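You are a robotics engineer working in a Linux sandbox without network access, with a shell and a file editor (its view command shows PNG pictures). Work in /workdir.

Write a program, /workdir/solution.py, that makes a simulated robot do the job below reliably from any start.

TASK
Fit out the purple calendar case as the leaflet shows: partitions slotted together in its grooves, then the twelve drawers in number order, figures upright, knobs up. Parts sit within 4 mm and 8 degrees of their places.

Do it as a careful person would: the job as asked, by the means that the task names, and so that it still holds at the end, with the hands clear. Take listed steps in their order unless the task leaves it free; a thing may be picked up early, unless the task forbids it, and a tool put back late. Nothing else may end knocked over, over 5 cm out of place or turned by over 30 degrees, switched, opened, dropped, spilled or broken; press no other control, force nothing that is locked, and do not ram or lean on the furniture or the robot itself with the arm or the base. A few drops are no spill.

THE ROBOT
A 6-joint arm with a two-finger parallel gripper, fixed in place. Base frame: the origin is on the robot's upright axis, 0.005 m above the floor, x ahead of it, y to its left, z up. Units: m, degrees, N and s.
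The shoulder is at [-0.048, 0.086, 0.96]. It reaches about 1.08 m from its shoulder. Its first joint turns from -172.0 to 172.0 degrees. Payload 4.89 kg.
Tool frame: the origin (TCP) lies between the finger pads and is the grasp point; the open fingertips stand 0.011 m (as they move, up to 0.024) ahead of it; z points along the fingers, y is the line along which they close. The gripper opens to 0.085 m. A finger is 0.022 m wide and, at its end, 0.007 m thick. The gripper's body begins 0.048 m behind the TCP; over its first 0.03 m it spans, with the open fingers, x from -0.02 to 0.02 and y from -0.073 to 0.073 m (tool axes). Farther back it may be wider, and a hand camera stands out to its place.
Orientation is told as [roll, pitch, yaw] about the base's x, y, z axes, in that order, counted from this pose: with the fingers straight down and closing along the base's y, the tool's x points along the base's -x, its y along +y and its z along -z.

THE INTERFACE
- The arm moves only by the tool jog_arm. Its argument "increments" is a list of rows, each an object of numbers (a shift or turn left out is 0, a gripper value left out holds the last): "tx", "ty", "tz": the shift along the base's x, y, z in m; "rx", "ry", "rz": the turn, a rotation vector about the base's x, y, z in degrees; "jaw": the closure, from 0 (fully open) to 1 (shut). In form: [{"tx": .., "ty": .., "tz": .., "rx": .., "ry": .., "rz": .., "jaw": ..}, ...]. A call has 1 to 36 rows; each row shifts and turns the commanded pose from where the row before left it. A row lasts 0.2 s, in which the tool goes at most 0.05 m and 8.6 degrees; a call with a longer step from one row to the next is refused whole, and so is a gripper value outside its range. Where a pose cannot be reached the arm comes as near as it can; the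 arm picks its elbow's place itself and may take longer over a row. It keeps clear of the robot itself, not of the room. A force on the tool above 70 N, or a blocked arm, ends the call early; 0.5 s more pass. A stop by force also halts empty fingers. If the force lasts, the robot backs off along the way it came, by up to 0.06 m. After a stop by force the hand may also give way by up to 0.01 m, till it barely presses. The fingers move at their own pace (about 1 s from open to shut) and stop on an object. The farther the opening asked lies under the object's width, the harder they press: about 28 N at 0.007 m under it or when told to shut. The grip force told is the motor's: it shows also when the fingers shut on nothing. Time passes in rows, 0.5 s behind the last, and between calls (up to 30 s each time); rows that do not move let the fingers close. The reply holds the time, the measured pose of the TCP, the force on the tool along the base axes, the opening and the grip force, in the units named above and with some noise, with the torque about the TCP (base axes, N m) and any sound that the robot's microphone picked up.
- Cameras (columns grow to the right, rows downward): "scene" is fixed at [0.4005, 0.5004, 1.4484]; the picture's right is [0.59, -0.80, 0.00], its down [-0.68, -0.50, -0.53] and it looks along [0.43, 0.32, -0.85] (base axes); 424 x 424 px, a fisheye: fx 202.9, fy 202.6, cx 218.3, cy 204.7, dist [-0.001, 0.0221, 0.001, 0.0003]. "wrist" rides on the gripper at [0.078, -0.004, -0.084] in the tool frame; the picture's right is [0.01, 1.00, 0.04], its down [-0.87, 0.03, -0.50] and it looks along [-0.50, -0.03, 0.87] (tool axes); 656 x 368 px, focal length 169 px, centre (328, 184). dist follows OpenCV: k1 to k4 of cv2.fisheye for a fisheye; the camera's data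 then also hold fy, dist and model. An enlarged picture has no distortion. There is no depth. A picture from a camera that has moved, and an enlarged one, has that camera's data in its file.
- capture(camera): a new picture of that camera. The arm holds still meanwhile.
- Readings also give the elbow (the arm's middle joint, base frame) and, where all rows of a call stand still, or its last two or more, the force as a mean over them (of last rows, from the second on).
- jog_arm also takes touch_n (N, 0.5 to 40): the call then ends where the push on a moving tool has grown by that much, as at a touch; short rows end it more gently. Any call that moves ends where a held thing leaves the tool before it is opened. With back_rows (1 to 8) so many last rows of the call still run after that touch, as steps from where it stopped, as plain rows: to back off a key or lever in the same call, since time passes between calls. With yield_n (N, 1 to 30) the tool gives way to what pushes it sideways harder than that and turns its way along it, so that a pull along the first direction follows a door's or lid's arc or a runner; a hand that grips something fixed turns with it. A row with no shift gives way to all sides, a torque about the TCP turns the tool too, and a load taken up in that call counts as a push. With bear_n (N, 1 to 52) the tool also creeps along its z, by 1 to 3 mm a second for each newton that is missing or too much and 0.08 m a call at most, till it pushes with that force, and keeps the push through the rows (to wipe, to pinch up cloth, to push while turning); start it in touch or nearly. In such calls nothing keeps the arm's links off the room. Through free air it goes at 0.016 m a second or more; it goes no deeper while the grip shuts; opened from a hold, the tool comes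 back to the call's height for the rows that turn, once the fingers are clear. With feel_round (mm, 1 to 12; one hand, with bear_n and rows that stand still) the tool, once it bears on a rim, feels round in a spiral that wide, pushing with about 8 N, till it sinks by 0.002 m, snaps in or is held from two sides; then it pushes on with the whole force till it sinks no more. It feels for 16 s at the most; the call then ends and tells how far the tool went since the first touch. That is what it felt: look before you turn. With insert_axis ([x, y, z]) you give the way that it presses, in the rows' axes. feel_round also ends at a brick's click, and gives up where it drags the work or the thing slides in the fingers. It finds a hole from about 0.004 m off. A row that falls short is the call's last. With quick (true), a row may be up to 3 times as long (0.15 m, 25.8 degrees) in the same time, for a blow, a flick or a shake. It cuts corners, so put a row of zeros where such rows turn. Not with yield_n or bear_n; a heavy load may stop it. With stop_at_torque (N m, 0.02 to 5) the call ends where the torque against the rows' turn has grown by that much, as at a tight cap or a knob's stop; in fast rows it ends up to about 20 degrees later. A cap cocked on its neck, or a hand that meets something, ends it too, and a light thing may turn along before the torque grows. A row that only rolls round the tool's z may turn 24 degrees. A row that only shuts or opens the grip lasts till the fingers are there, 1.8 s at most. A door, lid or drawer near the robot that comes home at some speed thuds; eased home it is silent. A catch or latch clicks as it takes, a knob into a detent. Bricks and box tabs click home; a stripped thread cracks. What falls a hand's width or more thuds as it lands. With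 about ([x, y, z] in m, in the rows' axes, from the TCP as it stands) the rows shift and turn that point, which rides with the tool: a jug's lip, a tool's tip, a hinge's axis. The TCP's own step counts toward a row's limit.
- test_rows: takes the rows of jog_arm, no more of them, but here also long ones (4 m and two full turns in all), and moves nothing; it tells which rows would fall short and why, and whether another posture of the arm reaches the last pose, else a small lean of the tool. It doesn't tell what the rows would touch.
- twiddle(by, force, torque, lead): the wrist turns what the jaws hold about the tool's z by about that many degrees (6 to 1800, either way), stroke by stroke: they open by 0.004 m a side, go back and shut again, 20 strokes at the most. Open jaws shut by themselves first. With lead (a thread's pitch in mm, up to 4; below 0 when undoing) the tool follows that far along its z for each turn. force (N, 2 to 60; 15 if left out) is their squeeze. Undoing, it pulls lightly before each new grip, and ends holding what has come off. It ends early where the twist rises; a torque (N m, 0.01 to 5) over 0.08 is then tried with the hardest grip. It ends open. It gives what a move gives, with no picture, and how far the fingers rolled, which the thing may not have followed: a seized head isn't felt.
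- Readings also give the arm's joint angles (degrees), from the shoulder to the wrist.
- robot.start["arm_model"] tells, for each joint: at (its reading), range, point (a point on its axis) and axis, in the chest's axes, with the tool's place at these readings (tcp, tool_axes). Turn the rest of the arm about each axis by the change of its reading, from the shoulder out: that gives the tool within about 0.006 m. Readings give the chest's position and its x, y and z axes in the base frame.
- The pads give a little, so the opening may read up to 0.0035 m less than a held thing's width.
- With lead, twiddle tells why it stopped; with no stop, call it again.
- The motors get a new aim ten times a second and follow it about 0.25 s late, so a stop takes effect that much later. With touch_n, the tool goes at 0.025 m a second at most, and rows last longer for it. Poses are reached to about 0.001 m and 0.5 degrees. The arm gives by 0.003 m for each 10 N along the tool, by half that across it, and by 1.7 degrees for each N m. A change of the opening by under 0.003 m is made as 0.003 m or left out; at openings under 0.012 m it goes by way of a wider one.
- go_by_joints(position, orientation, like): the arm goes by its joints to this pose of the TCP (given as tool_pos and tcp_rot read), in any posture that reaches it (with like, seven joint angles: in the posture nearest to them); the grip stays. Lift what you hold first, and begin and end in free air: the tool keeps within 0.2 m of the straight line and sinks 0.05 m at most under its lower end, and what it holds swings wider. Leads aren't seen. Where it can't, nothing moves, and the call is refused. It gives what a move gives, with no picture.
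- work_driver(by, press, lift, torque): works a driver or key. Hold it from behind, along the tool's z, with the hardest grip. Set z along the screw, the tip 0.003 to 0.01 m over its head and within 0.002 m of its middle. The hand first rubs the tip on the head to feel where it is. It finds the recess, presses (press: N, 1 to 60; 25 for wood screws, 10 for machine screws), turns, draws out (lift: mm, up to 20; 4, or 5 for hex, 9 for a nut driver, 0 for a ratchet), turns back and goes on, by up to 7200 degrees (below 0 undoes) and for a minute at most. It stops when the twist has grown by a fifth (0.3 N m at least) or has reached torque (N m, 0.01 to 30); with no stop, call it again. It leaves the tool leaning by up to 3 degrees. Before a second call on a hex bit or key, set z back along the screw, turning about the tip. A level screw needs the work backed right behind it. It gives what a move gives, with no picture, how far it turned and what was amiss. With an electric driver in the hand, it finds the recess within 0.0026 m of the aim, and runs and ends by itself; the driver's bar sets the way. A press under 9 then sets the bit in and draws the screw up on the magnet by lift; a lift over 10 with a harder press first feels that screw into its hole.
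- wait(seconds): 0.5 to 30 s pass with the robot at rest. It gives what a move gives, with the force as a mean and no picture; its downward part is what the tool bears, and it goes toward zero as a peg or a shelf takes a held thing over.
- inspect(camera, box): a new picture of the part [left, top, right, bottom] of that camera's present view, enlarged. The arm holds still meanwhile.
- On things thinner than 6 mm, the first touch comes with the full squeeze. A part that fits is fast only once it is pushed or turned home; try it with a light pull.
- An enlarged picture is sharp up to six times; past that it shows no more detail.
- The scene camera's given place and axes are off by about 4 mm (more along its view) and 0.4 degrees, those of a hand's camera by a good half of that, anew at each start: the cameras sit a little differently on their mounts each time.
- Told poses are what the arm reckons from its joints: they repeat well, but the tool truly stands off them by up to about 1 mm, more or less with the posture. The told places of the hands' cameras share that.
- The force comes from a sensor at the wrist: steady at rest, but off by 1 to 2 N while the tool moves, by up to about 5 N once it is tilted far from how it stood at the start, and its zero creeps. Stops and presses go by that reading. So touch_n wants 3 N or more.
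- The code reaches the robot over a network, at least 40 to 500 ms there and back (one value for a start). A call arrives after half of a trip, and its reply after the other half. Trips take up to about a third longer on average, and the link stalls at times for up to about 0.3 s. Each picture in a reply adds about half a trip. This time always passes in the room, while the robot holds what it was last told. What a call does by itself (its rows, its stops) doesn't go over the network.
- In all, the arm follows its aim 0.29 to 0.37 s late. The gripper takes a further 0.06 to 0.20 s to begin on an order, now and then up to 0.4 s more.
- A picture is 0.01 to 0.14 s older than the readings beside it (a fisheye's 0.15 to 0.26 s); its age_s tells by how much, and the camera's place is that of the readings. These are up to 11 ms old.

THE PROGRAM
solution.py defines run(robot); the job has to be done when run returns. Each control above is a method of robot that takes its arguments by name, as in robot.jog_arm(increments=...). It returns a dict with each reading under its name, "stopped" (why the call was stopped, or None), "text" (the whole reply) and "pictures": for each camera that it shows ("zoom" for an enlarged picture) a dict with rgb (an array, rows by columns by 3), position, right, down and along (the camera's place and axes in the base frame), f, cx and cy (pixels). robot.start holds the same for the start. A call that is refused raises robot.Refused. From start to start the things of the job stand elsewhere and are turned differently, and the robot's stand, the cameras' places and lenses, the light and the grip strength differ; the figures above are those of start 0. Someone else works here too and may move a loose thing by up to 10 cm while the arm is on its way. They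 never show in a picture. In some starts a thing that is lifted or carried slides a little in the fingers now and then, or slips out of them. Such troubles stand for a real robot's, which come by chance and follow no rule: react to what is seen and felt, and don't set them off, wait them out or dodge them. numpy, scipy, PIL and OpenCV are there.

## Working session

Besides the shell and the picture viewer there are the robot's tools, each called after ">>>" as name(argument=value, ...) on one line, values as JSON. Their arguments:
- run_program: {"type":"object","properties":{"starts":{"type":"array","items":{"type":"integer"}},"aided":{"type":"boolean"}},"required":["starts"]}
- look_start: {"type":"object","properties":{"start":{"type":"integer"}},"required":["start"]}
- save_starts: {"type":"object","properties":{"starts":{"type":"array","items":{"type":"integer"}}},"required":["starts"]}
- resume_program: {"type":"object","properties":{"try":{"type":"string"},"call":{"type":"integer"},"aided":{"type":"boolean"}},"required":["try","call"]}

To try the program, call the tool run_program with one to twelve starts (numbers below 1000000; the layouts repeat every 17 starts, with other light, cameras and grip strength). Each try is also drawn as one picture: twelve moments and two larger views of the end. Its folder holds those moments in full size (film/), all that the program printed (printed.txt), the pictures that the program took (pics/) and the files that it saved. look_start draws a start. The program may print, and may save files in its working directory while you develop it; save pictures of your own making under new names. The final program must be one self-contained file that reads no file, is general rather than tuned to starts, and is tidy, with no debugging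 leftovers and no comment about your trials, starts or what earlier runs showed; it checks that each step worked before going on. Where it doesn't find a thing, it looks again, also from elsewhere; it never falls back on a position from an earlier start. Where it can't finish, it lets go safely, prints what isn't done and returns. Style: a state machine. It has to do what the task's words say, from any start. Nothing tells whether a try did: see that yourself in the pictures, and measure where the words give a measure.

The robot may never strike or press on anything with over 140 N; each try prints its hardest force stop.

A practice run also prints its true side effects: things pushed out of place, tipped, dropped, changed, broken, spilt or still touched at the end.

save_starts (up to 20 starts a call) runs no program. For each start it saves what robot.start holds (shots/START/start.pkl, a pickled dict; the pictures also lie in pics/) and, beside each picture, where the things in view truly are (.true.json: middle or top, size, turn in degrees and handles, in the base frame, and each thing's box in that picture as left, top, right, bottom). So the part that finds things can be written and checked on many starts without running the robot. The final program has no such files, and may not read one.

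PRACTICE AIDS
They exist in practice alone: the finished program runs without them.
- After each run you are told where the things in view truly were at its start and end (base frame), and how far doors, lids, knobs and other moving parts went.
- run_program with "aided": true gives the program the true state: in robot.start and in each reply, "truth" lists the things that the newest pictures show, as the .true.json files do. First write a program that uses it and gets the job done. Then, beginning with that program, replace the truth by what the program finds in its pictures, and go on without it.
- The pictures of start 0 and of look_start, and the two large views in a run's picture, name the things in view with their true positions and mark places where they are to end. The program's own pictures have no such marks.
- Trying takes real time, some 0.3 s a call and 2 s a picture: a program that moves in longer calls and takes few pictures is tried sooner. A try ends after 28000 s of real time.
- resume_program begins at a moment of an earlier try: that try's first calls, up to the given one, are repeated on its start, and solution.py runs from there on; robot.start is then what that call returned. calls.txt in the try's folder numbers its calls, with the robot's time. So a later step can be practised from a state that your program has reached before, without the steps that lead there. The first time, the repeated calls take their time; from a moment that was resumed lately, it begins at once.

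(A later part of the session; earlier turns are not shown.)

>>> run_program(starts=[200,201,202,203,204,205,206,207,208,209], aided=true)

```text
start 200: the program ran to its end; ended at 866 s after 489 calls; force stops 0; side effects: none; picture: runs/013_start200/film.png
truly, at the start (base frame, m): purple calendar case middle [0.722, 0.314, 0.772], turned -81.0 degrees; long partition middle [0.596, 0.611, 0.776], turned -89.0 degrees; long partition middle [0.641, 0.612, 0.776], turned -89.0 degrees; short partition middle [0.686, 0.613, 0.776], turned 91.0 degrees; short partition middle [0.73, 0.614, 0.776], turned 91.0 degrees; short partition middle [0.775, 0.615, 0.776], turned -89.0 degrees; day one drawer middle [0.658, 0.007, 0.777], turned 66.0 degrees; day two drawer middle [0.59, 0.312, 0.777], turned -179.0 degrees; day three drawer middle [0.838, -0.052, 0.777], turned 126.0 degrees; day four drawer middle [0.565, -0.143, 0.777], turned 89.0 degrees; day five drawer middle [0.926, 0.116, 0.777], turned -114.0 degrees; day six drawer middle [0.827, 0.056, 0.777], turned -136.0 degrees; day seven drawer middle [0.587, 0.06, 0.777], turned -30.0 degrees; day eight drawer middle [0.803, 0.131, 0.777], turned -35.0 degrees; day nine drawer middle [0.715, 0.142, 0.777], turned -115.0 degrees; day ten drawer middle [0.949, -0.047, 0.777], turned -1.0 degrees
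truly, at the end (base frame, m): purple calendar case middle [0.723, 0.314, 0.772], turned -81.0 degrees; long partition middle [0.748, 0.318, 0.774], turned -81.0 degrees; long partition middle [0.698, 0.31, 0.774], turned -81.0 degrees; short partition middle [0.731, 0.264, 0.774], turned -171.0 degrees; short partition middle [0.723, 0.314, 0.774], turned -171.0 degrees; short partition middle [0.715, 0.364, 0.774], turned 9.0 degrees; day one drawer middle [0.762, 0.396, 0.781], turned -81.0 degrees; day two drawer middle [0.77, 0.347, 0.781], turned -81.0 degrees; day three drawer middle [0.778, 0.297, 0.781], turned -81.0 degrees; day four drawer middle [0.785, 0.247, 0.781], turned -82.0 degrees; day five drawer middle [0.712, 0.389, 0.781], turned -81.0 degrees; day six drawer middle [0.72, 0.339, 0.781], turned -81.0 degrees; day seven drawer middle [0.727, 0.289, 0.781], turned -81.0 degrees; day eight drawer middle [0.735, 0.238, 0.781], turned -81.0 degrees; day nine drawer middle [0.661, 0.381, 0.781], turned -81.0 degrees; day ten drawer middle [0.671, 0.33, 0.781], turned -81.0 degrees

start 201: the program ran to its end; ended at 896 s after 489 calls; force stops 0; side effects: none; picture: runs/013_start201/film.png
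truly, at the start (base frame, m): purple calendar case middle [0.796, 0.25, 0.756], turned -104.0 degrees; long partition middle [0.682, 0.526, 0.759], turned -95.0 degrees; long partition middle [0.724, 0.522, 0.759], turned -95.0 degrees; short partition middle [0.767, 0.518, 0.759], turned 85.0 degrees; short partition middle [0.81, 0.515, 0.759], turned 85.0 degrees; short partition middle [0.852, 0.511, 0.759], turned 85.0 degrees; day one drawer middle [0.949, -0.047, 0.761], turned 10.0 degrees; day two drawer middle [0.601, -0.1, 0.761], turned 144.0 degrees; day three drawer middle [0.957, 0.15, 0.761], turned -57.0 degrees; day four drawer middle [0.882, -0.179, 0.761], turned 176.0 degrees; day five drawer middle [0.651, 0.105, 0.761], turned 82.0 degrees; day six drawer middle [0.667, 0.296, 0.761], turned -139.0 degrees; day seven drawer middle [0.627, 0.233, 0.761], turned -118.0 degrees; day eight drawer middle [0.964, -0.168, 0.761], turned 88.0 degrees; day nine drawer middle [0.649, -0.135, 0.761], turned 52.0 degrees; day ten drawer middle [0.795, 0.033, 0.761], turned 103.0 degrees
truly, at the end (base frame, m): purple calendar case middle [0.796, 0.25, 0.756], turned -104.0 degrees; long partition middle [0.82, 0.244, 0.757], turned -104.0 degrees; long partition middle [0.773, 0.256, 0.757], turned -104.0 degrees; short partition middle [0.785, 0.203, 0.757], turned -14.0 degrees; short partition middle [0.796, 0.25, 0.757], turned 166.0 degrees; short partition middle [0.809, 0.297, 0.757], turned 166.0 degrees; day one drawer middle [0.862, 0.308, 0.764], turned -104.0 degrees; day two drawer middle [0.849, 0.262, 0.764], turned -105.0 degrees; day three drawer middle [0.837, 0.214, 0.764], turned -104.0 degrees; day four drawer middle [0.826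, 0.168, 0.764], turned -104.0 degrees; day five drawer middle [0.814, 0.322, 0.764], turned -103.0 degrees; day six drawer middle [0.803, 0.274, 0.764], turned -104.0 degrees; day seven drawer middle [0.791, 0.226, 0.764], turned -105.0 degrees; day eight drawer middle [0.777, 0.179, 0.764], turned -104.0 degrees; day nine drawer middle [0.767, 0.333, 0.764], turned -104.0 degrees; day ten drawer middle [0.755, 0.286, 0.764], turned -104.0 degrees

start 202: the program ran to its end; ended at 912 s after 548 calls; force stops 0; side effects: none; picture: runs/013_start202/film.png
truly, at the start (base frame, m): purple calendar case middle [0.683, 0.182, 0.768], turned -87.0 degrees; long partition middle [0.599, 0.451, 0.771], turned -107.0 degrees; long partition middle [0.639, 0.439, 0.771], turned -107.0 degrees; short partition middle [0.679, 0.421, 0.771], turned 73.0 degrees; short partition middle [0.719, 0.408, 0.771], turned 73.0 degrees; short partition middle [0.76, 0.396, 0.771], turned 73.0 degrees; day one drawer middle [0.621, -0.096, 0.772], turned 113.0 degrees; day two drawer middle [0.691, -0.166, 0.772], turned 97.0 degrees; day three drawer middle [0.798, -0.051, 0.772], turned -180.0 degrees; day four drawer middle [0.626, 0.017, 0.772], turned -126.0 degrees; day five drawer middle [0.867, 0.027, 0.772], turned 114.0 degrees; day six drawer middle [0.543, 0.129, 0.772], turned 121.0 degrees; day seven drawer middle [0.565, -0.153, 0.772], turned 99.0 degrees; day eight drawer middle [0.769, -0.243, 0.772], turned -11.0 degrees; day nine drawer middle [0.921, -0.021, 0.772], turned 100.0 degrees; day ten drawer middle [0.561, -0.034, 0.772], turned -55.0 degrees
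truly, at the end (base frame, m): purple calendar case middle [0.681, 0.181, 0.768], turned -88.0 degrees; long partition middle [0.705, 0.182, 0.769], turned 92.0 degrees; long partition middle [0.657, 0.18, 0.769], turned 92.0 degrees; short partition middle [0.684, 0.133, 0.769], turned 3.0 degrees; short partition middle [0.681, 0.181, 0.769], turned 2.0 degrees; short partition middle [0.679, 0.229, 0.769], turned 2.0 degrees; day one drawer middle [0.726, 0.256, 0.776], turned -88.0 degrees; day two drawer middle [0.729, 0.207, 0.776], turned -88.0 degrees; day three drawer middle [0.73, 0.159, 0.776], turned -87.0 degrees; day four drawer middle [0.732, 0.111, 0.776], turned -88.0 degrees; day five drawer middle [0.678, 0.253, 0.776], turned -86.0 degrees; day six drawer middle [0.68, 0.205, 0.776], turned -88.0 degrees; day seven drawer middle [0.681, 0.157, 0.776], turned -88.0 degrees; day eight drawer middle [0.684, 0.109, 0.776], turned -88.0 degrees; day nine drawer middle [0.63, 0.251, 0.776], turned -87.0 degrees; day ten drawer middle [0.633, 0.202, 0.776], turned -88.0 degrees

start 203: the program ran to its end; ended at 7622 s after 3241 calls; force stops 0; side effects: none; picture: runs/013_start203/film.png
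truly, at the start (base frame, m): purple calendar case middle [0.735, 0.316, 0.763], turned -77.0 degrees; long partition middle [0.695, 0.599, 0.766], turned -88.0 degrees; long partition middle [0.74, 0.601, 0.766], turned -88.0 degrees; short partition middle [0.785, 0.603, 0.766], turned 92.0 degrees; short partition middle [0.831, 0.604, 0.766], turned 92.0 degrees; short partition middle [0.876, 0.606, 0.766], turned 92.0 degrees; day one drawer middle [0.712, -0.08, 0.768], turned 29.0 degrees; day two drawer middle [0.755, 0.069, 0.768], turned -101.0 degrees; day three drawer middle [0.928, -0.081, 0.768], turned 95.0 degrees; day four drawer middle [0.6, 0.063, 0.768], turned 56.0 degrees; day five drawer middle [0.599, 0.155, 0.768], turned -55.0 degrees; day six drawer middle [0.627, -0.139, 0.768], turned 108.0 degrees; day seven drawer middle [0.889, 0.147, 0.768], turned 179.0 degrees; day eight drawer middle [0.874, 0.399, 0.768], turned -125.0 degrees; day nine drawer middle [0.876, 0.071, 0.768], turned 132.0 degrees; day ten drawer middle [0.699, 0.142, 0.768], turned -82.0 degrees
truly, at the end (base frame, m): purple calendar case middle [0.735, 0.316, 0.763], turned -77.0 degrees; long partition middle [0.709, 0.54, 0.76], turned -87.0 degrees; long partition middle [0.711, 0.31, 0.764], turned -77.0 degrees; short partition middle [0.785, 0.603, 0.766], turned 92.0 degrees; short partition middle [0.831, 0.604, 0.766], turned 92.0 degrees; short partition middle [0.876, 0.606, 0.766], turned 92.0 degrees; day one drawer middle [0.712, -0.08, 0.768], turned 29.0 degrees; day two drawer middle [0.755, 0.069, 0.768], turned -101.0 degrees; day three drawer middle [0.928, -0.081, 0.768], turned 95.0 degrees; day four drawer middle [0.6, 0.063, 0.768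], turned 56.0 degrees; day five drawer middle [0.599, 0.155, 0.768], turned -55.0 degrees; day six drawer middle [0.627, -0.139, 0.768], turned 108.0 degrees; day seven drawer middle [0.889, 0.147, 0.768], turned 179.0 degrees; day eight drawer middle [0.874, 0.399, 0.768], turned -125.0 degrees; day nine drawer middle [0.876, 0.071, 0.768], turned 132.0 degrees; day ten drawer middle [0.699, 0.142, 0.768], turned -82.0 degrees

start 204: the program ran to its end; ended at 677 s after 399 calls; force stops 0; side effects: none; picture: runs/013_start204/film.png
truly, at the start (base frame, m): purple calendar case middle [0.697, 0.336, 0.76], turned -157.0 degrees; long partition middle [0.638, 0.575, 0.764], turned -70.0 degrees; long partition middle [0.682, 0.591, 0.764], turned -70.0 degrees; short partition middle [0.725, 0.607, 0.764], turned 110.0 degrees; short partition middle [0.769, 0.623, 0.764], turned 110.0 degrees; short partition middle [0.812, 0.639, 0.764], turned 110.0 degrees; day one drawer middle [0.679, -0.13, 0.765], turned -102.0 degrees; day two drawer middle [0.846, 0.05, 0.765], turned -139.0 degrees; day three drawer middle [0.826, -0.033, 0.765], turned -128.0 degrees; day four drawer middle [0.871, 0.233, 0.765], turned -90.0 degrees; day five drawer middle [0.803, 0.15, 0.765], turned -54.0 degrees; day six drawer middle [0.908, -0.067, 0.765], turned 170.0 degrees; day seven drawer middle [0.903, 0.16, 0.765], turned 178.0 degrees; day eight drawer middle [0.589, 0.083, 0.765], turned -1.0 degrees; day nine drawer middle [0.909, 0.32, 0.765], turned -104.0 degrees; day ten drawer middle [0.694, 0.175, 0.765], turned -64.0 degrees
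truly, at the end (base frame, m): purple calendar case middle [0.697, 0.337, 0.76], turned -157.0 degrees; long partition middle [0.707, 0.312, 0.762], turned 23.0 degrees; long partition middle [0.686, 0.361, 0.762], turned 23.0 degrees; short partition middle [0.649, 0.316, 0.762], turned 113.0 degrees; short partition middle [0.697, 0.336, 0.762], turned 113.0 degrees; short partition middle [0.745, 0.358, 0.762], turned 113.0 degrees; day one drawer middle [0.79, 0.32, 0.769], turned -157.0 degrees; day two drawer middle [0.742, 0.298, 0.769], turned -157.0 degrees; day three drawer middle [0.694, 0.278, 0.769], turned -156.0 degrees; day four drawer middle [0.645, 0.256, 0.769], turned -156.0 degrees; day five drawer middle [0.769, 0.367, 0.769], turned -156.0 degrees; day six drawer middle [0.721, 0.346, 0.769], turned -157.0 degrees; day seven drawer middle [0.903, 0.16, 0.765], turned 178.0 degrees; day eight drawer middle [0.589, 0.083, 0.765], turned -1.0 degrees; day nine drawer middle [0.909, 0.32, 0.765], turned -104.0 degrees; day ten drawer middle [0.694, 0.175, 0.765], turned -64.0 degrees

start 205: the program ran to its end; ended at 927 s after 457 calls; force stops 0; side effects: none; picture: runs/013_start205/film.png
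truly, at the start (base frame, m): purple calendar case middle [0.677, 0.255, 0.771], turned -103.0 degrees; long partition middle [0.677, 0.567, 0.775], turned -102.0 degrees; long partition middle [0.718, 0.558, 0.775], turned -102.0 degrees; short partition middle [0.76, 0.55, 0.775], turned 78.0 degrees; short partition middle [0.801, 0.541, 0.775], turned 78.0 degrees; short partition middle [0.842, 0.533, 0.775], turned 78.0 degrees; day one drawer middle [0.832, 0.354, 0.776], turned 163.0 degrees; day two drawer middle [0.559, 0.064, 0.776], turned 78.0 degrees; day three drawer middle [0.549, -0.12, 0.776], turned 15.0 degrees; day four drawer middle [0.557, -0.022, 0.776], turned -149.0 degrees; day five drawer middle [0.793, -0.081, 0.776], turned 157.0 degrees; day six drawer middle [0.686, 0.013, 0.776], turned -71.0 degrees; day seven drawer middle [0.799, 0.036, 0.776], turned 120.0 degrees; day eight drawer middle [0.812, 0.171, 0.776], turned 120.0 degrees; day nine drawer middle [0.534, 0.401, 0.776], turned -169.0 degrees; day ten drawer middle [0.688, -0.169, 0.776], turned -8.0 degrees
truly, at the end (base frame, m): purple calendar case middle [0.677, 0.255, 0.771], turned -103.0 degrees; long partition middle [0.701, 0.249, 0.773], turned -103.0 degrees; long partition middle [0.654, 0.26, 0.773], turned -103.0 degrees; short partition middle [0.666, 0.208, 0.773], turned -13.0 degrees; short partition middle [0.678, 0.255, 0.773], turned -13.0 degrees; short partition middle [0.689, 0.302, 0.773], turned 167.0 degrees; day one drawer middle [0.741, 0.314, 0.779], turned -104.0 degrees; day two drawer middle [0.729, 0.267, 0.779], turned -103.0 degrees; day three drawer middle [0.718, 0.22, 0.779], turned -103.0 degrees; day four drawer middle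 [0.708, 0.173, 0.779], turned -103.0 degrees; day five drawer middle [0.693, 0.325, 0.779], turned -103.0 degrees; day six drawer middle [0.683, 0.278, 0.779], turned -103.0 degrees; day seven drawer middle [0.673, 0.231, 0.779], turned -103.0 degrees; day eight drawer middle [0.66, 0.185, 0.779], turned -103.0 degrees; day nine drawer middle [0.647, 0.336, 0.779], turned -103.0 degrees; day ten drawer middle [0.636, 0.289, 0.779], turned -103.0 degrees

start 206: the program ran to its end; ended at 840 s after 498 calls; force stops 0; side effects: none; picture: runs/013_start206/film.png
truly, at the start (base frame, m): purple calendar case middle [0.676, 0.22, 0.772], turned -174.0 degrees; long partition middle [0.563, 0.459, 0.776], turned -68.0 degrees; long partition middle [0.606, 0.477, 0.776], turned -68.0 degrees; short partition middle [0.649, 0.494, 0.776], turned 112.0 degrees; short partition middle [0.691, 0.511, 0.776], turned 112.0 degrees; short partition middle [0.734, 0.528, 0.776], turned 112.0 degrees; day one drawer middle [0.805, -0.096, 0.777], turned 99.0 degrees; day two drawer middle [0.653, -0.135, 0.777], turned 125.0 degrees; day three drawer middle [0.487, -0.179, 0.777], turned 141.0 degrees; day four drawer middle [0.587, 0.061, 0.777], turned -155.0 degrees; day five drawer middle [0.499, 0.192, 0.777], turned 148.0 degrees; day six drawer middle [0.577, -0.043, 0.777], turned -100.0 degrees; day seven drawer middle [0.56, -0.198, 0.777], turned -58.0 degrees; day eight drawer middle [0.497, 0.321, 0.777], turned -81.0 degrees; day nine drawer middle [0.473, -0.067, 0.777], turned -146.0 degrees; day ten drawer middle [0.474, 0.066, 0.777], turned -76.0 degrees
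truly, at the end (base frame, m): purple calendar case middle [0.677, 0.22, 0.772], turned -174.0 degrees; long partition middle [0.68, 0.194, 0.774], turned 6.0 degrees; long partition middle [0.674, 0.245, 0.774], turned 6.0 degrees; short partition middle [0.625, 0.214, 0.774], turned 96.0 degrees; short partition middle [0.677, 0.219, 0.774], turned 96.0 degrees; short partition middle [0.729, 0.225, 0.774], turned 96.0 degrees; day one drawer middle [0.759, 0.177, 0.781], turned -174.0 degrees; day two drawer middle [0.709, 0.171, 0.781], turned -174.0 degrees; day three drawer middle [0.657, 0.165, 0.781], turned -173.0 degrees; day four drawer middle [0.605, 0.158, 0.781], turned -174.0 degrees; day five drawer middle [0.755, 0.228, 0.781], turned -174.0 degrees; day six drawer middle [0.704, 0.223, 0.781], turned -173.0 degrees; day seven drawer middle [0.652, 0.216, 0.781], turned -174.0 degrees; day eight drawer middle [0.6, 0.211, 0.781], turned -173.0 degrees; day nine drawer middle [0.75, 0.279, 0.781], turned -174.0 degrees; day ten drawer middle [0.698, 0.274, 0.781], turned -174.0 degrees

start 207: the program ran to its end; ended at 777 s after 433 calls; force stops 0; side effects: none; picture: runs/013_start207/film.png
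truly, at the start (base frame, m): purple calendar case middle [0.689, 0.121, 0.754], turned -99.0 degrees; long partition middle [0.58, 0.491, 0.758], turned -121.0 degrees; long partition middle [0.617, 0.468, 0.758], turned -121.0 degrees; short partition middle [0.655, 0.445, 0.758], turned 59.0 degrees; short partition middle [0.693, 0.422, 0.758], turned 59.0 degrees; short partition middle [0.745, 0.377, 0.752], turned 60.0 degrees; day one drawer middle [0.502, -0.196, 0.759], turned -137.0 degrees; day two drawer middle [0.698, -0.04, 0.759], turned -53.0 degrees; day three drawer middle [0.738, -0.119, 0.759], turned -74.0 degrees; day four drawer middle [0.688, -0.325, 0.759], turned -134.0 degrees; day five drawer middle [0.835, -0.262, 0.759], turned 75.0 degrees; day six drawer middle [0.752, -0.262, 0.759], turned -3.0 degrees; day seven drawer middle [0.831, 0.203, 0.759], turned 112.0 degrees; day eight drawer middle [0.984, -0.126, 0.759], turned -177.0 degrees; day nine drawer middle [0.529, 0.209, 0.759], turned -72.0 degrees; day ten drawer middle [0.553, -0.027, 0.759], turned 145.0 degrees
truly, at the end (base frame, m): purple calendar case middle [0.689, 0.12, 0.754], turned -99.0 degrees; long partition middle [0.714, 0.116, 0.756], turned -99.0 degrees; long partition middle [0.665, 0.124, 0.756], turned -99.0 degrees; short partition middle [0.681, 0.071, 0.756], turned -9.0 degrees; short partition middle [0.69, 0.12, 0.756], turned -9.0 degrees; short partition middle [0.697, 0.17, 0.756], turned -9.0 degrees; day one drawer middle [0.751, 0.186, 0.763], turned -99.0 degrees; day two drawer middle [0.743, 0.137, 0.763], turned -100.0 degrees; day three drawer middle [0.734, 0.087, 0.763], turned -99.0 degrees; day four drawer middle [0.727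, 0.038, 0.763], turned -100.0 degrees; day five drawer middle [0.701, 0.195, 0.763], turned -99.0 degrees; day six drawer middle [0.693, 0.145, 0.763], turned -99.0 degrees; day seven drawer middle [0.685, 0.095, 0.763], turned -99.0 degrees; day eight drawer middle [0.678, 0.046, 0.763], turned -99.0 degrees; day nine drawer middle [0.653, 0.201, 0.763], turned -99.0 degrees; day ten drawer middle [0.645, 0.153, 0.763], turned -99.0 degrees

start 208: the program ran to its end; ended at 921 s after 512 calls; force stops 0; side effects: none; picture: runs/013_start208/film.png
truly, at the start (base frame, m): purple calendar case middle [0.749, 0.146, 0.769], turned -174.0 degrees; long partition middle [0.54, 0.367, 0.773], turned -93.0 degrees; long partition middle [0.583, 0.365, 0.773], turned -93.0 degrees; short partition middle [0.626, 0.364, 0.773], turned 87.0 degrees; short partition middle [0.669, 0.362, 0.773], turned 87.0 degrees; short partition middle [0.712, 0.36, 0.773], turned 87.0 degrees; day one drawer middle [0.818, -0.164, 0.774], turned -2.0 degrees; day two drawer middle [0.587, 0.034, 0.774], turned 160.0 degrees; day three drawer middle [0.577, -0.185, 0.774], turned 112.0 degrees; day four drawer middle [0.495, -0.366, 0.774], turned 62.0 degrees; day five drawer middle [0.648, -0.19, 0.774], turned -101.0 degrees; day six drawer middle [0.783, 0.0, 0.774], turned -107.0 degrees; day seven drawer middle [0.485, -0.228, 0.774], turned -153.0 degrees; day eight drawer middle [0.496, 0.072, 0.774], turned 171.0 degrees; day nine drawer middle [0.658, 0.002, 0.774], turned 113.0 degrees; day ten drawer middle [0.652, -0.083, 0.774], turned 155.0 degrees
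truly, at the end (base frame, m): purple calendar case middle [0.75, 0.147, 0.769], turned -174.0 degrees; long partition middle [0.752, 0.122, 0.771], turned -174.0 degrees; long partition middle [0.748, 0.171, 0.771], turned -174.0 degrees; short partition middle [0.702, 0.142, 0.771], turned -84.0 degrees; short partition middle [0.75, 0.147, 0.771], turned -84.0 degrees; short partition middle [0.798, 0.152, 0.771], turned -84.0 degrees; day one drawer middle [0.827, 0.104, 0.778], turned -174.0 degrees; day two drawer middle [0.779, 0.1, 0.778], turned -174.0 degrees; day three drawer middle [0.73, 0.095, 0.778], turned -175.0 degrees; day four drawer middle [0.683, 0.092, 0.778], turned -174.0 degrees; day five drawer middle [0.824, 0.154, 0.778], turned -174.0 degrees; day six drawer middle [0.775, 0.149, 0.778], turned -174.0 degrees; day seven drawer middle [0.726, 0.143, 0.778], turned -175.0 degrees; day eight drawer middle [0.677, 0.139, 0.778], turned -174.0 degrees; day nine drawer middle [0.818, 0.202, 0.778], turned -175.0 degrees; day ten drawer middle [0.77, 0.197, 0.778], turned -174.0 degrees

start 209: the program ran to its end; ended at 918 s after 465 calls; force stops 0; side effects: none; picture: runs/013_start209/film.png
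truly, at the start (base frame, m): purple calendar case middle [0.721, 0.321, 0.755], turned -89.0 degrees; long partition middle [0.582, 0.596, 0.759], turned -105.0 degrees; long partition middle [0.627, 0.585, 0.759], turned -105.0 degrees; short partition middle [0.671, 0.573, 0.759], turned 75.0 degrees; short partition middle [0.715, 0.561, 0.759], turned 75.0 degrees; short partition middle [0.759, 0.55, 0.759], turned 75.0 degrees; day one drawer middle [0.563, 0.141, 0.76], turned -27.0 degrees; day two drawer middle [0.911, 0.353, 0.76], turned 16.0 degrees; day three drawer middle [0.593, 0.224, 0.76], turned 104.0 degrees; day four drawer middle [1.023, 0.034, 0.76], turned -54.0 degrees; day five drawer middle [0.732, -0.031, 0.76], turned -35.0 degrees; day six drawer middle [0.946, -0.12, 0.76], turned -11.0 degrees; day seven drawer middle [0.783, 0.141, 0.76], turned -134.0 degrees; day eight drawer middle [0.66, 0.09, 0.76], turned 102.0 degrees; day nine drawer middle [0.802, -0.148, 0.76], turned 73.0 degrees; day ten drawer middle [0.895, 0.06, 0.76], turned -152.0 degrees
truly, at the end (base frame, m): purple calendar case middle [0.722, 0.321, 0.755], turned -89.0 degrees; long partition middle [0.749, 0.321, 0.757], turned 91.0 degrees; long partition middle [0.696, 0.32, 0.757], turned 91.0 degrees; short partition middle [0.724, 0.269, 0.757], turned 1.0 degrees; short partition middle [0.722, 0.32, 0.757], turned 1.0 degrees; short partition middle [0.722, 0.372, 0.757], turned 1.0 degrees; day one drawer middle [0.773, 0.399, 0.764], turned -88.0 degrees; day two drawer middle [0.774, 0.348, 0.764], turned -88.0 degrees; day three drawer middle [0.775, 0.296, 0.764], turned -88.0 degrees; day four drawer middle [0.777, 0.243, 0.764], turned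 -88.0 degrees; day five drawer middle [0.721, 0.399, 0.764], turned -89.0 degrees; day six drawer middle [0.722, 0.347, 0.764], turned -88.0 degrees; day seven drawer middle [0.723, 0.295, 0.764], turned -88.0 degrees; day eight drawer middle [0.723, 0.243, 0.764], turned -89.0 degrees; day nine drawer middle [0.668, 0.397, 0.764], turned -89.0 degrees; day ten drawer middle [0.67, 0.345, 0.764], turned -89.0 degrees
```

```bash
cd /workdir; for d in runs/013_*; do echo "== $d"; grep -E '^[A-Z_]+:|!!|Not done|fitted|sound|heard|leaves|left the' $d/printed.txt | cut -c1-230 | head -24; done
```

```text
== runs/013_start200
   [call 155 stopped in row 5: the held thing left the tool; the commande [-0.4, -0.5, -0.9] [0.06, -0.07, -0.02] 0.0 ]
CARRY: stopped in row 5: the held thing left the tool; the commanded pose is now the measured one
!! recover 155 a short partition 0.0 [684.8 612.8 824.1]
search 157 163 ('!!', array([684.34, 613.41, 797.6 ,   0.  ,   0.  ,  91.05]), [('long part', [0.748, 0.318, 0.774], -81.0, 0, [0.752, 0.795]), ('long part', [0.698, 0.31, 0.774], -81.0, 0, [0.752, 0.795]), ('short par', [0.685, 0
The case is fitted out.
== runs/013_start201
INSPECT: not every drawer is seen in its cell
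!! recover 438 None 0.0297 [843.  285.2 951.5]
APPROACH: drawer 1 isn't where it was
!! recover 441 drawer 1 0.0335 [873.3 306.2 850.6]
search 441 443 ('!!', array([ 861.66,  308.14,  774.05,   -0.01,    0.01, -104.2 ]), [('day one d', [0.862, 0.308, 0.764], -104.0, 0, [0.737, 0.792])])
APPROACH: the hand can't get at drawer 1
!! recover 443 drawer 1 0.0335 [883.1 313.9 981.2]
search 443 447 ('!!', array([ 863.58,  307.08,  774.02,    0.01,   -0.  , -103.81]), [('day one d', [0.862, 0.308, 0.764], -104.0, 0, [0.737, 0.792])])
APPROACH: drawer 1 isn't where it was
!! recover 450 drawer 1 0.0335 [876.2 304.8 845.8]
search 450 452 ('!!', array([ 862.29,  309.37,  774.02,    0.  ,   -0.  , -101.51]), [('day one d', [0.862, 0.308, 0.764], -104.0, 0, [0.737, 0.792])])
APPROACH: the hand can't get at drawer 1
!! recover 452 drawer 1 0.0335 [886.3 311.8 980.5]
search 452 454 ('!!', array([ 863.55,  308.91,  773.97,    0.  ,   -0.01, -102.02]), [('day one d', [0.862, 0.308, 0.764], -104.0, 0, [0.737, 0.792])])
APPROACH: drawer 1 isn't where it was
!! recover 457 drawer 1 0.0335 [878.  282.5 845.3]
search 457 461 ('!!', False, [('day one d', [0.862, 0.308, 0.764], -104.0, 0, [0.737, 0.792])])
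SEARCH: drawer 1 isn't near where it was
!! recover 461 drawer 1 0.0335 [855.8 376.8 973.8]
search 461 461 ('!!', False, [('day one d', [0.862, 0.308, 0.764], -104.0, 0, [0.737, 0.792])])
APPROACH: the hand can't get at drawer 1
!! recover 477 drawer 1 0.0335 [ 669.1  595.8 1032.6]
search 477 481 ('!!', array([ 863.18,  306.95,  774.04,    0.01,   -0.  , -104.47]), [('day one d', [0.862, 0.308, 0.764], -104.0, 0, [0.737, 0.792])])
APPROACH: drawer 1 isn't where it was
== runs/013_start202
INSERT: a long partition caught on an edge
!! recover 82 a long partition 0.0028 [705.3 199.8 831.2]
INSERT: a long partition caught on an edge
!! recover 89 a long partition 0.0028 [704.7 200.6 831.1]
INSERT: a long partition caught on an edge
!! recover 96 a long partition 0.0028 [703.9 202.  833.5]
INSERT: a short partition caught on an edge
!! recover 135 a short partition 0.0028 [678.9 229.7 836.9]
INSERT: a short partition caught on an edge
!! recover 146 a short partition 0.0028 [679.  229.3 837.3]
INSERT: a short partition caught on an edge
!! recover 153 a short partition 0.0028 [677.1 228.8 838. ]
INSERT: a short partition caught on an edge
!! recover 160 a short partition 0.0028 [679.8 228.4 839.1]
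INSERT: a short partition caught on an edge
!! recover 167 a short partition 0.0028 [679.7 230.1 836.9]
   [call 274 stopped in row 10: the held thing left the tool; the command [-0.1, 0.2, 0.6] [-0.03, -0.03, 0.0] 0.0 ]
CARRY: stopped in row 10: the held thing left the tool; the commanded pose is now the measured one
!! recover 274 drawer 2 0.0 [691.6 -87.6 882.3]
search 276 278 ('!!', array([ 695.83, -120.53,  785.52,    0.  ,   -0.  ,  122.54]), [('day two d', [0.696, -0.121, 0.772], 122.0, 0, [0.745, 0.8])])
   [call 313 stopped in row 10: the held thing left the tool; the command [-0.1, 0.0, 0.3] [0.01, -0.03, 0.0] 0.0 ]
CARRY: stopped in row 10: the held thing left the tool; the commanded pose is now the measured one
!! recover 313 drawer 3 0.0 [776.2  24.1 882.2]
search 315 317 ('!!', array([ 778.61,   -1.04,  785.65,   -0.01,    0.01, -162.39]), [('day three', [0.779, -0.002, 0.772], -163.0, 0, [0.745, 0.8])])
== runs/013_start203
   [call 76 stopped in row 9: the held thing left the tool; the commande [0.4, -0.7, 0.2] [0.1, 0.08, 0.0] 0.0 ]
CARRY: stopped in row 9: the held thing left the tool; the commanded pose is now the measured one
!! recover 76 a long partition 0.0 [723.2 470.7 862.5]
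search 78 84 ('!!', False, [('long part', [0.7, 0.577, 0.78], -87.0, 1, [0.759, 0.802]), ('long part', [0.711, 0.31, 0.764], -77.0, 0, [0.742, 0.786]), ('short par', [0.785, 0.603, 0.766], 92.0, 0, [0.744, 0.788]), ('short par', [
SEARCH: a long partition isn't near where it was
!! recover 84 a long partition 0.018 [662.2 468.7 974.6]
search 84 84 ('!!', False, [('long part', [0.7, 0.577, 0.78], -87.0, 1, [0.759, 0.802]), ('long part', [0.711, 0.31, 0.764], -77.0, 0, [0.742, 0.786]), ('short par', [0.785, 0.603, 0.766], 92.0, 0, [0.744, 0.788]), ('short par', [
SURVEY: not found: a long partition
!! recover 112 a long partition 0.018 [770.6 593.7 974.9]
search 112 112 ('!!', False, [('long part', [0.7, 0.577, 0.78], -87.0, 1, [0.759, 0.802]), ('long part', [0.711, 0.31, 0.764], -77.0, 0, [0.742, 0.786]), ('short par', [0.785, 0.603, 0.766], 92.0, 0, [0.744, 0.788]), ('short par',
search 140 140 ('!!', False, [('long part', [0.7, 0.577, 0.78], -87.0, 1, [0.759, 0.802]), ('long part', [0.711, 0.31, 0.764], -77.0, 0, [0.742, 0.786]), ('short par', [0.785, 0.603, 0.766], 92.0, 0, [0.744, 0.788]), ('short par',
search 168 168 ('!!', False, [('long part', [0.7, 0.577, 0.78], -87.0, 1, [0.759, 0.802]), ('long part', [0.711, 0.31, 0.764], -77.0, 0, [0.742, 0.786]), ('short par', [0.785, 0.603, 0.766], 92.0, 0, [0.744, 0.788]), ('short par',
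search 196 196 ('!!', False, [('long part', [0.7, 0.577, 0.78], -87.0, 1, [0.759, 0.802]), ('long part', [0.711, 0.31, 0.764], -77.0, 0, [0.742, 0.786]), ('short par', [0.785, 0.603, 0.766], 92.0, 0, [0.744, 0.788]), ('short par',
search 224 224 ('!!', False, [('long part', [0.7, 0.577, 0.78], -87.0, 1, [0.759, 0.802]), ('long part', [0.711, 0.31, 0.764], -77.0, 0, [0.742, 0.786]), ('short par', [0.785, 0.603, 0.766], 92.0, 0, [0.744, 0.788]), ('short par',
search 252 252 ('!!', False, [('long part', [0.7, 0.577, 0.78], -87.0, 1, [0.759, 0.802]), ('long part', [0.711, 0.31, 0.764], -77.0, 0, [0.742, 0.786]), ('short par', [0.785, 0.603, 0.766], 92.0, 0, [0.744, 0.788]), ('short par',
search 280 280 ('!!', False, [('long part', [0.7, 0.577, 0.78], -87.0, 1, [0.759, 0.802]), ('long part', [0.711, 0.31, 0.764], -77.0, 0, [0.742, 0.786]), ('short par', [0.785, 0.603, 0.766], 92.0, 0, [0.744, 0.788]), ('short par',
search 308 308 ('!!', False, [('long part', [0.7, 0.577, 0.78], -87.0, 1, [0.759, 0.802]), ('long part', [0.711, 0.31, 0.764], -77.0, 0, [0.742, 0.786]), ('short par', [0.785, 0.603, 0.766], 92.0, 0, [0.744, 0.788]), ('short par',
search 336 336 ('!!', False, [('long part', [0.7, 0.577, 0.78], -87.0, 1, [0.759, 0.802]), ('long part', [0.711, 0.31, 0.764], -77.0, 0, [0.742, 0.786]), ('short par', [0.785, 0.603, 0.766], 92.0, 0, [0.744, 0.788]), ('short par',
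search 364 364 ('!!', False, [('long part', [0.7, 0.577, 0.78], -87.0, 1, [0.759, 0.802]), ('long part', [0.711, 0.31, 0.764], -77.0, 0, [0.742, 0.786]), ('short par', [0.785, 0.603, 0.766], 92.0, 0, [0.744, 0.788]), ('short par',
search 392 392 ('!!', False, [('long part', [0.7, 0.577, 0.78], -87.0, 1, [0.759, 0.802]), ('long part', [0.711, 0.31, 0.764], -77.0, 0, [0.742, 0.786]), ('short par', [0.785, 0.603, 0.766], 92.0, 0, [0.744, 0.788]), ('short par',
search 420 420 ('!!', False, [('long part', [0.7, 0.577, 0.78], -87.0, 1, [0.759, 0.802]), ('long part', [0.711, 0.31, 0.764], -77.0, 0, [0.742, 0.786]), ('short par', [0.785, 0.603, 0.766], 92.0, 0, [0.744, 0.788]), ('short par',
search 448 448 ('!!', False, [('long part', [0.7, 0.577, 0.78], -87.0, 1, [0.759, 0.802]), ('long part', [0.711, 0.31, 0.764], -77.0, 0, [0.742, 0.786]), ('short par', [0.785, 0.603, 0.766], 92.0, 0, [0.744, 0.788]), ('short par',
search 476 476 ('!!', False, [('long part', [0.7, 0.577, 0.78], -87.0, 1, [0.759, 0.802]), ('long part', [0.711, 0.31, 0.764], -77.0, 0, [0.742, 0.786]), ('short par', [0.785, 0.603, 0.766], 92.0, 0, [0.744, 0.788]), ('short par',
search 504 504 ('!!', False, [('long part', [0.7, 0.577, 0.78], -87.0, 1, [0.759, 0.802]), ('long part', [0.711, 0.31, 0.764], -77.0, 0, [0.742, 0.786]), ('short par', [0.785, 0.603, 0.766], 92.0, 0, [0.744, 0.788]), ('short par',
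== runs/013_start204
   [call 204 stopped in row 4: the held thing left the tool; the commande [-0.8, -0.2, -1.0] [0.01, -0.11, 0.01] 0.0 ]
CARRY: stopped in row 4: the held thing left the tool; the commanded pose is now the measured one
!! recover 204 a short partition 0.0 [724.7 608.5 860.4]
search 206 212 ('!!', array([724.03, 607.51, 786.24,   0.  ,   0.  , 110.63]), [('long part', [0.707, 0.312, 0.762], 23.0, 0, [0.739, 0.784]), ('long part', [0.686, 0.36, 0.762], 23.0, 0, [0.739, 0.784]), ('short par', [0.725, 0.6
CHECK: drawer 6 doesn't sit home
!! recover 366 drawer 6 0.0304 [724.8 336.5 865.9]
search 366 368 ('!!', array([ 719.95,  346.52,  780.15,    0.  ,    0.  , -156.13]), [('day six d', [0.721, 0.346, 0.769], -157.0, 0, [0.739, 0.799])])
APPROACH: the hand can't get at drawer 6
!! recover 368 drawer 6 0.0304 [763.1 344.1 973.4]
search 368 370 ('!!', array([ 721.57,  346.41,  780.12,    0.  ,   -0.  , -154.52]), [('day six d', [0.721, 0.346, 0.769], -157.0, 0, [0.739, 0.799])])
APPROACH: the hand can't get at drawer 6
!! recover 370 drawer 6 0.0304 [764.2 344.4 973.5]
search 370 374 ('!!', False, [('day six d', [0.721, 0.346, 0.769], -157.0, 0, [0.739, 0.799])])
SEARCH: drawer 6 isn't near where it was
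!! recover 374 drawer 6 0.0304 [715.3 398.3 979.7]
search 374 374 ('!!', False, [('day six d', [0.721, 0.346, 0.769], -157.0, 0, [0.739, 0.799])])
APPROACH: the hand can't get at drawer 6
!! recover 390 drawer 6 0.0304 [ 589.1  622.6 1028.4]
search 390 392 ('!!', array([ 720.39,  346.22,  780.13,    0.  ,    0.  , -157.08]), [('day six d', [0.721, 0.346, 0.769], -157.0, 0, [0.739, 0.799])])
APPROACH: the hand can't get at drawer 6
!! recover 392 drawer 6 0.0304 [764.2 343.8 973.2]
search 392 394 ('!!', array([ 720.85,  345.33,  780.1 ,    0.  ,    0.  , -154.64]), [('day six d', [0.721, 0.346, 0.769], -157.0, 0, [0.739, 0.799])])
APPROACH: the hand can't get at drawer 6
!! recover 394 drawer 6 0.0304 [763.9 344.8 973.6]
== runs/013_start205
   [call 258 stopped in row 6: the held thing left the tool; the commande [0.2, -0.7, -1.1] [0.09, 0.03, -0.03] 0.0 ]
CARRY: stopped in row 6: the held thing left the tool; the commanded pose is now the measured one
!! recover 258 drawer 4 0.0 [584.7  -4.5 887.5]
search 260 262 ('!!', array([ 579.33,  -27.56,  789.76,   -0.  ,    0.01, -140.12]), [('day four ', [0.579, -0.028, 0.776], -140.0, 0, [0.748, 0.803])])
The case is fitted out.
== runs/013_start206
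   [call 288 stopped in row 4: the held thing left the tool; the commande [-0.7, -0.9, -1.1] [0.13, -0.09, -0.02] 0.0 ]
CARRY: stopped in row 4: the held thing left the tool; the commanded pose is now the measured one
!! recover 288 drawer 6 0.0 [589.4 -44.8 892.6]
search 290 292 ('!!', array([ 593.61,  -37.7 ,  793.17,    0.  ,   -0.  , -104.37]), [('day six d', [0.593, -0.038, 0.777], -104.0, 0, [0.747, 0.807])])
   [call 375 stopped in row 6: the held thing left the tool; the commande [0.1, 0.1, -0.8] [-0.02, 0.0, -0.01] 0.0 ]
CARRY: stopped in row 6: the held thing left the tool; the commanded pose is now the measured one
!! recover 375 drawer 9 0.0 [504.2 -48.7 895.6]
search 377 379 ('!!', array([ 502.8 ,  -75.42,  793.03,   -0.  ,   -0.  , -130.05]), [('day nine ', [0.503, -0.075, 0.777], -130.0, 0, [0.747, 0.807])])
INSPECT: not every drawer is seen in its cell
!! recover 478 None 0.0304 [728.7 242.2 958.6]
APPROACH: drawer 1 isn't where it was
!! recover 481 drawer 1 0.0344 [762.1 163.1 869.6]
search 481 483 ('!!', array([ 759.95,  175.53,  793.17,    0.  ,   -0.  , -174.46]), [('day one d', [0.759, 0.177, 0.781], -174.0, 0, [0.752, 0.811])])
APPROACH: the hand can't get at drawer 1
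!! recover 483 drawer 1 0.0344 [798.6 174.9 981.6]
search 483 485 ('!!', array([ 759.89,  176.46,  793.18,    0.  ,    0.  , -174.44]), [('day one d', [0.759, 0.177, 0.781], -174.0, 0, [0.752, 0.811])])
APPROACH: the hand can't get at drawer 1
!! recover 485 drawer 1 0.0344 [797.6 175.2 981.5]
search 485 487 ('!!', array([ 759.73,  175.16,  793.18,    0.  ,   -0.  , -174.14]), [('day one d', [0.759, 0.177, 0.781], -174.0, 0, [0.752, 0.811])])
APPROACH: the hand can't get at drawer 1
!! recover 487 drawer 1 0.0344 [797.8 175.7 981.4]
search 487 489 ('!!', array([ 760.23,  174.57,  793.21,    0.  ,    0.  , -173.89]), [('day one d', [0.759, 0.177, 0.781], -174.0, 0, [0.752, 0.811])])
APPROACH: the hand can't get at drawer 1
!! recover 489 drawer 1 0.0344 [797.6 173.9 981.1]
== runs/013_start207
The case is fitted out.
== runs/013_start208
INSERT: a short partition caught on an edge
!! recover 110 a short partition 0.0029 [798.9 150.3 834.9]
INSERT: a short partition caught on an edge
!! recover 117 a short partition 0.0029 [798.7 150.1 834.9]
   [call 353 stopped in row 5: the held thing left the tool; the commande [-0.4, 0.2, -0.5] [-0.02, -0.08, 0.01] 0.0 ]
CARRY: stopped in row 5: the held thing left the tool; the commanded pose is now the measured one
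!! recover 353 drawer 8 0.0 [503.1  63.4 887.4]
search 355 357 ('!!', array([497.18,  70.95, 788.05,  -0.  ,   0.  , 170.01]), [('day eight', [0.496, 0.071, 0.774], 170.0, 0, [0.746, 0.802])])
INSPECT: not every drawer is seen in its cell
!! recover 455 None 0.0302 [799.3 168.3 960.4]
APPROACH: drawer 1 isn't where it was
!! recover 458 drawer 1 0.0346 [829.1  92.2 861.7]
search 458 462 ('!!', False, [('day one d', [0.827, 0.104, 0.778], -174.0, 0, [0.75, 0.805])])
SEARCH: drawer 1 isn't near where it was
!! recover 462 drawer 1 0.0346 [811.5 156.4 986.6]
search 462 462 ('!!', False, [('day one d', [0.827, 0.104, 0.778], -174.0, 0, [0.75, 0.805])])
APPROACH: drawer 1 isn't where it was
!! recover 481 drawer 1 0.0346 [831.6  89.5 858.5]
search 481 483 ('!!', array([ 827.43,  103.82,  787.97,    0.  ,   -0.  , -174.42]), [('day one d', [0.827, 0.104, 0.778], -174.0, 0, [0.75, 0.805])])
APPROACH: the hand can't get at drawer 1
!! recover 483 drawer 1 0.0346 [865.2  98.3 983.2]
search 483 487 ('!!', False, [('day one d', [0.827, 0.104, 0.778], -174.0, 0, [0.75, 0.805])])
SEARCH: drawer 1 isn't near where it was
!! recover 487 drawer 1 0.0346 [811.6 156.6 986.4]
== runs/013_start209
APPROACH: drawer 3 isn't where it was
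!! recover 219 drawer 3 0.0343 [581.6 221.  847.7]
search 219 221 ('!!', array([590.8 , 296.36, 776.41,  -0.  ,  -0.01, 101.38]), [('day three', [0.59, 0.296, 0.76], 101.0, 0, [0.731, 0.79])])
INSPECT: not every drawer is seen in its cell
!! recover 443 None 0.0305 [782.6 353.  950.4]
APPROACH: drawer 11 isn't where it was
!! recover 446 drawer 11 0.0343 [685.4 293.2 852.1]
search 446 448 ('!!', array([672.56, 294.83, 776.23,  -0.  ,   0.  , -88.52]), [])
APPROACH: the hand can't get at drawer 11
!! recover 448 drawer 11 0.0343 [717.4 299.6 975.4]
search 448 450 ('!!', array([672.59, 294.86, 776.24,  -0.  ,   0.  , -88.57]), [])
APPROACH: the hand can't get at drawer 11
!! recover 450 drawer 11 0.0343 [717.5 302.  975.6]
search 450 452 ('!!', array([672.61, 294.29, 776.32,  -0.  ,   0.  , -88.95]), [])
APPROACH: the hand can't get at drawer 11
!! recover 452 drawer 11 0.0343 [717.5 302.  975.6]
search 452 454 ('!!', array([672.63, 292.19, 776.35,  -0.  ,  -0.  , -88.72]), [])
APPROACH: the hand can't get at drawer 11
!! recover 454 drawer 11 0.0343 [718.  301.4 975.5]
search 454 458 ('!!', array([674.25, 291.23, 776.2 ,   0.  ,  -0.01, -89.07]), [])
APPROACH: the hand can't get at drawer 11
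!! recover 458 drawer 11 0.0343 [666.7 355.4 979. ]
search 458 460 ('!!', array([672.4 , 294.8 , 776.26,  -0.  ,   0.  , -88.58]), [])
APPROACH: the hand can't get at drawer 11
```

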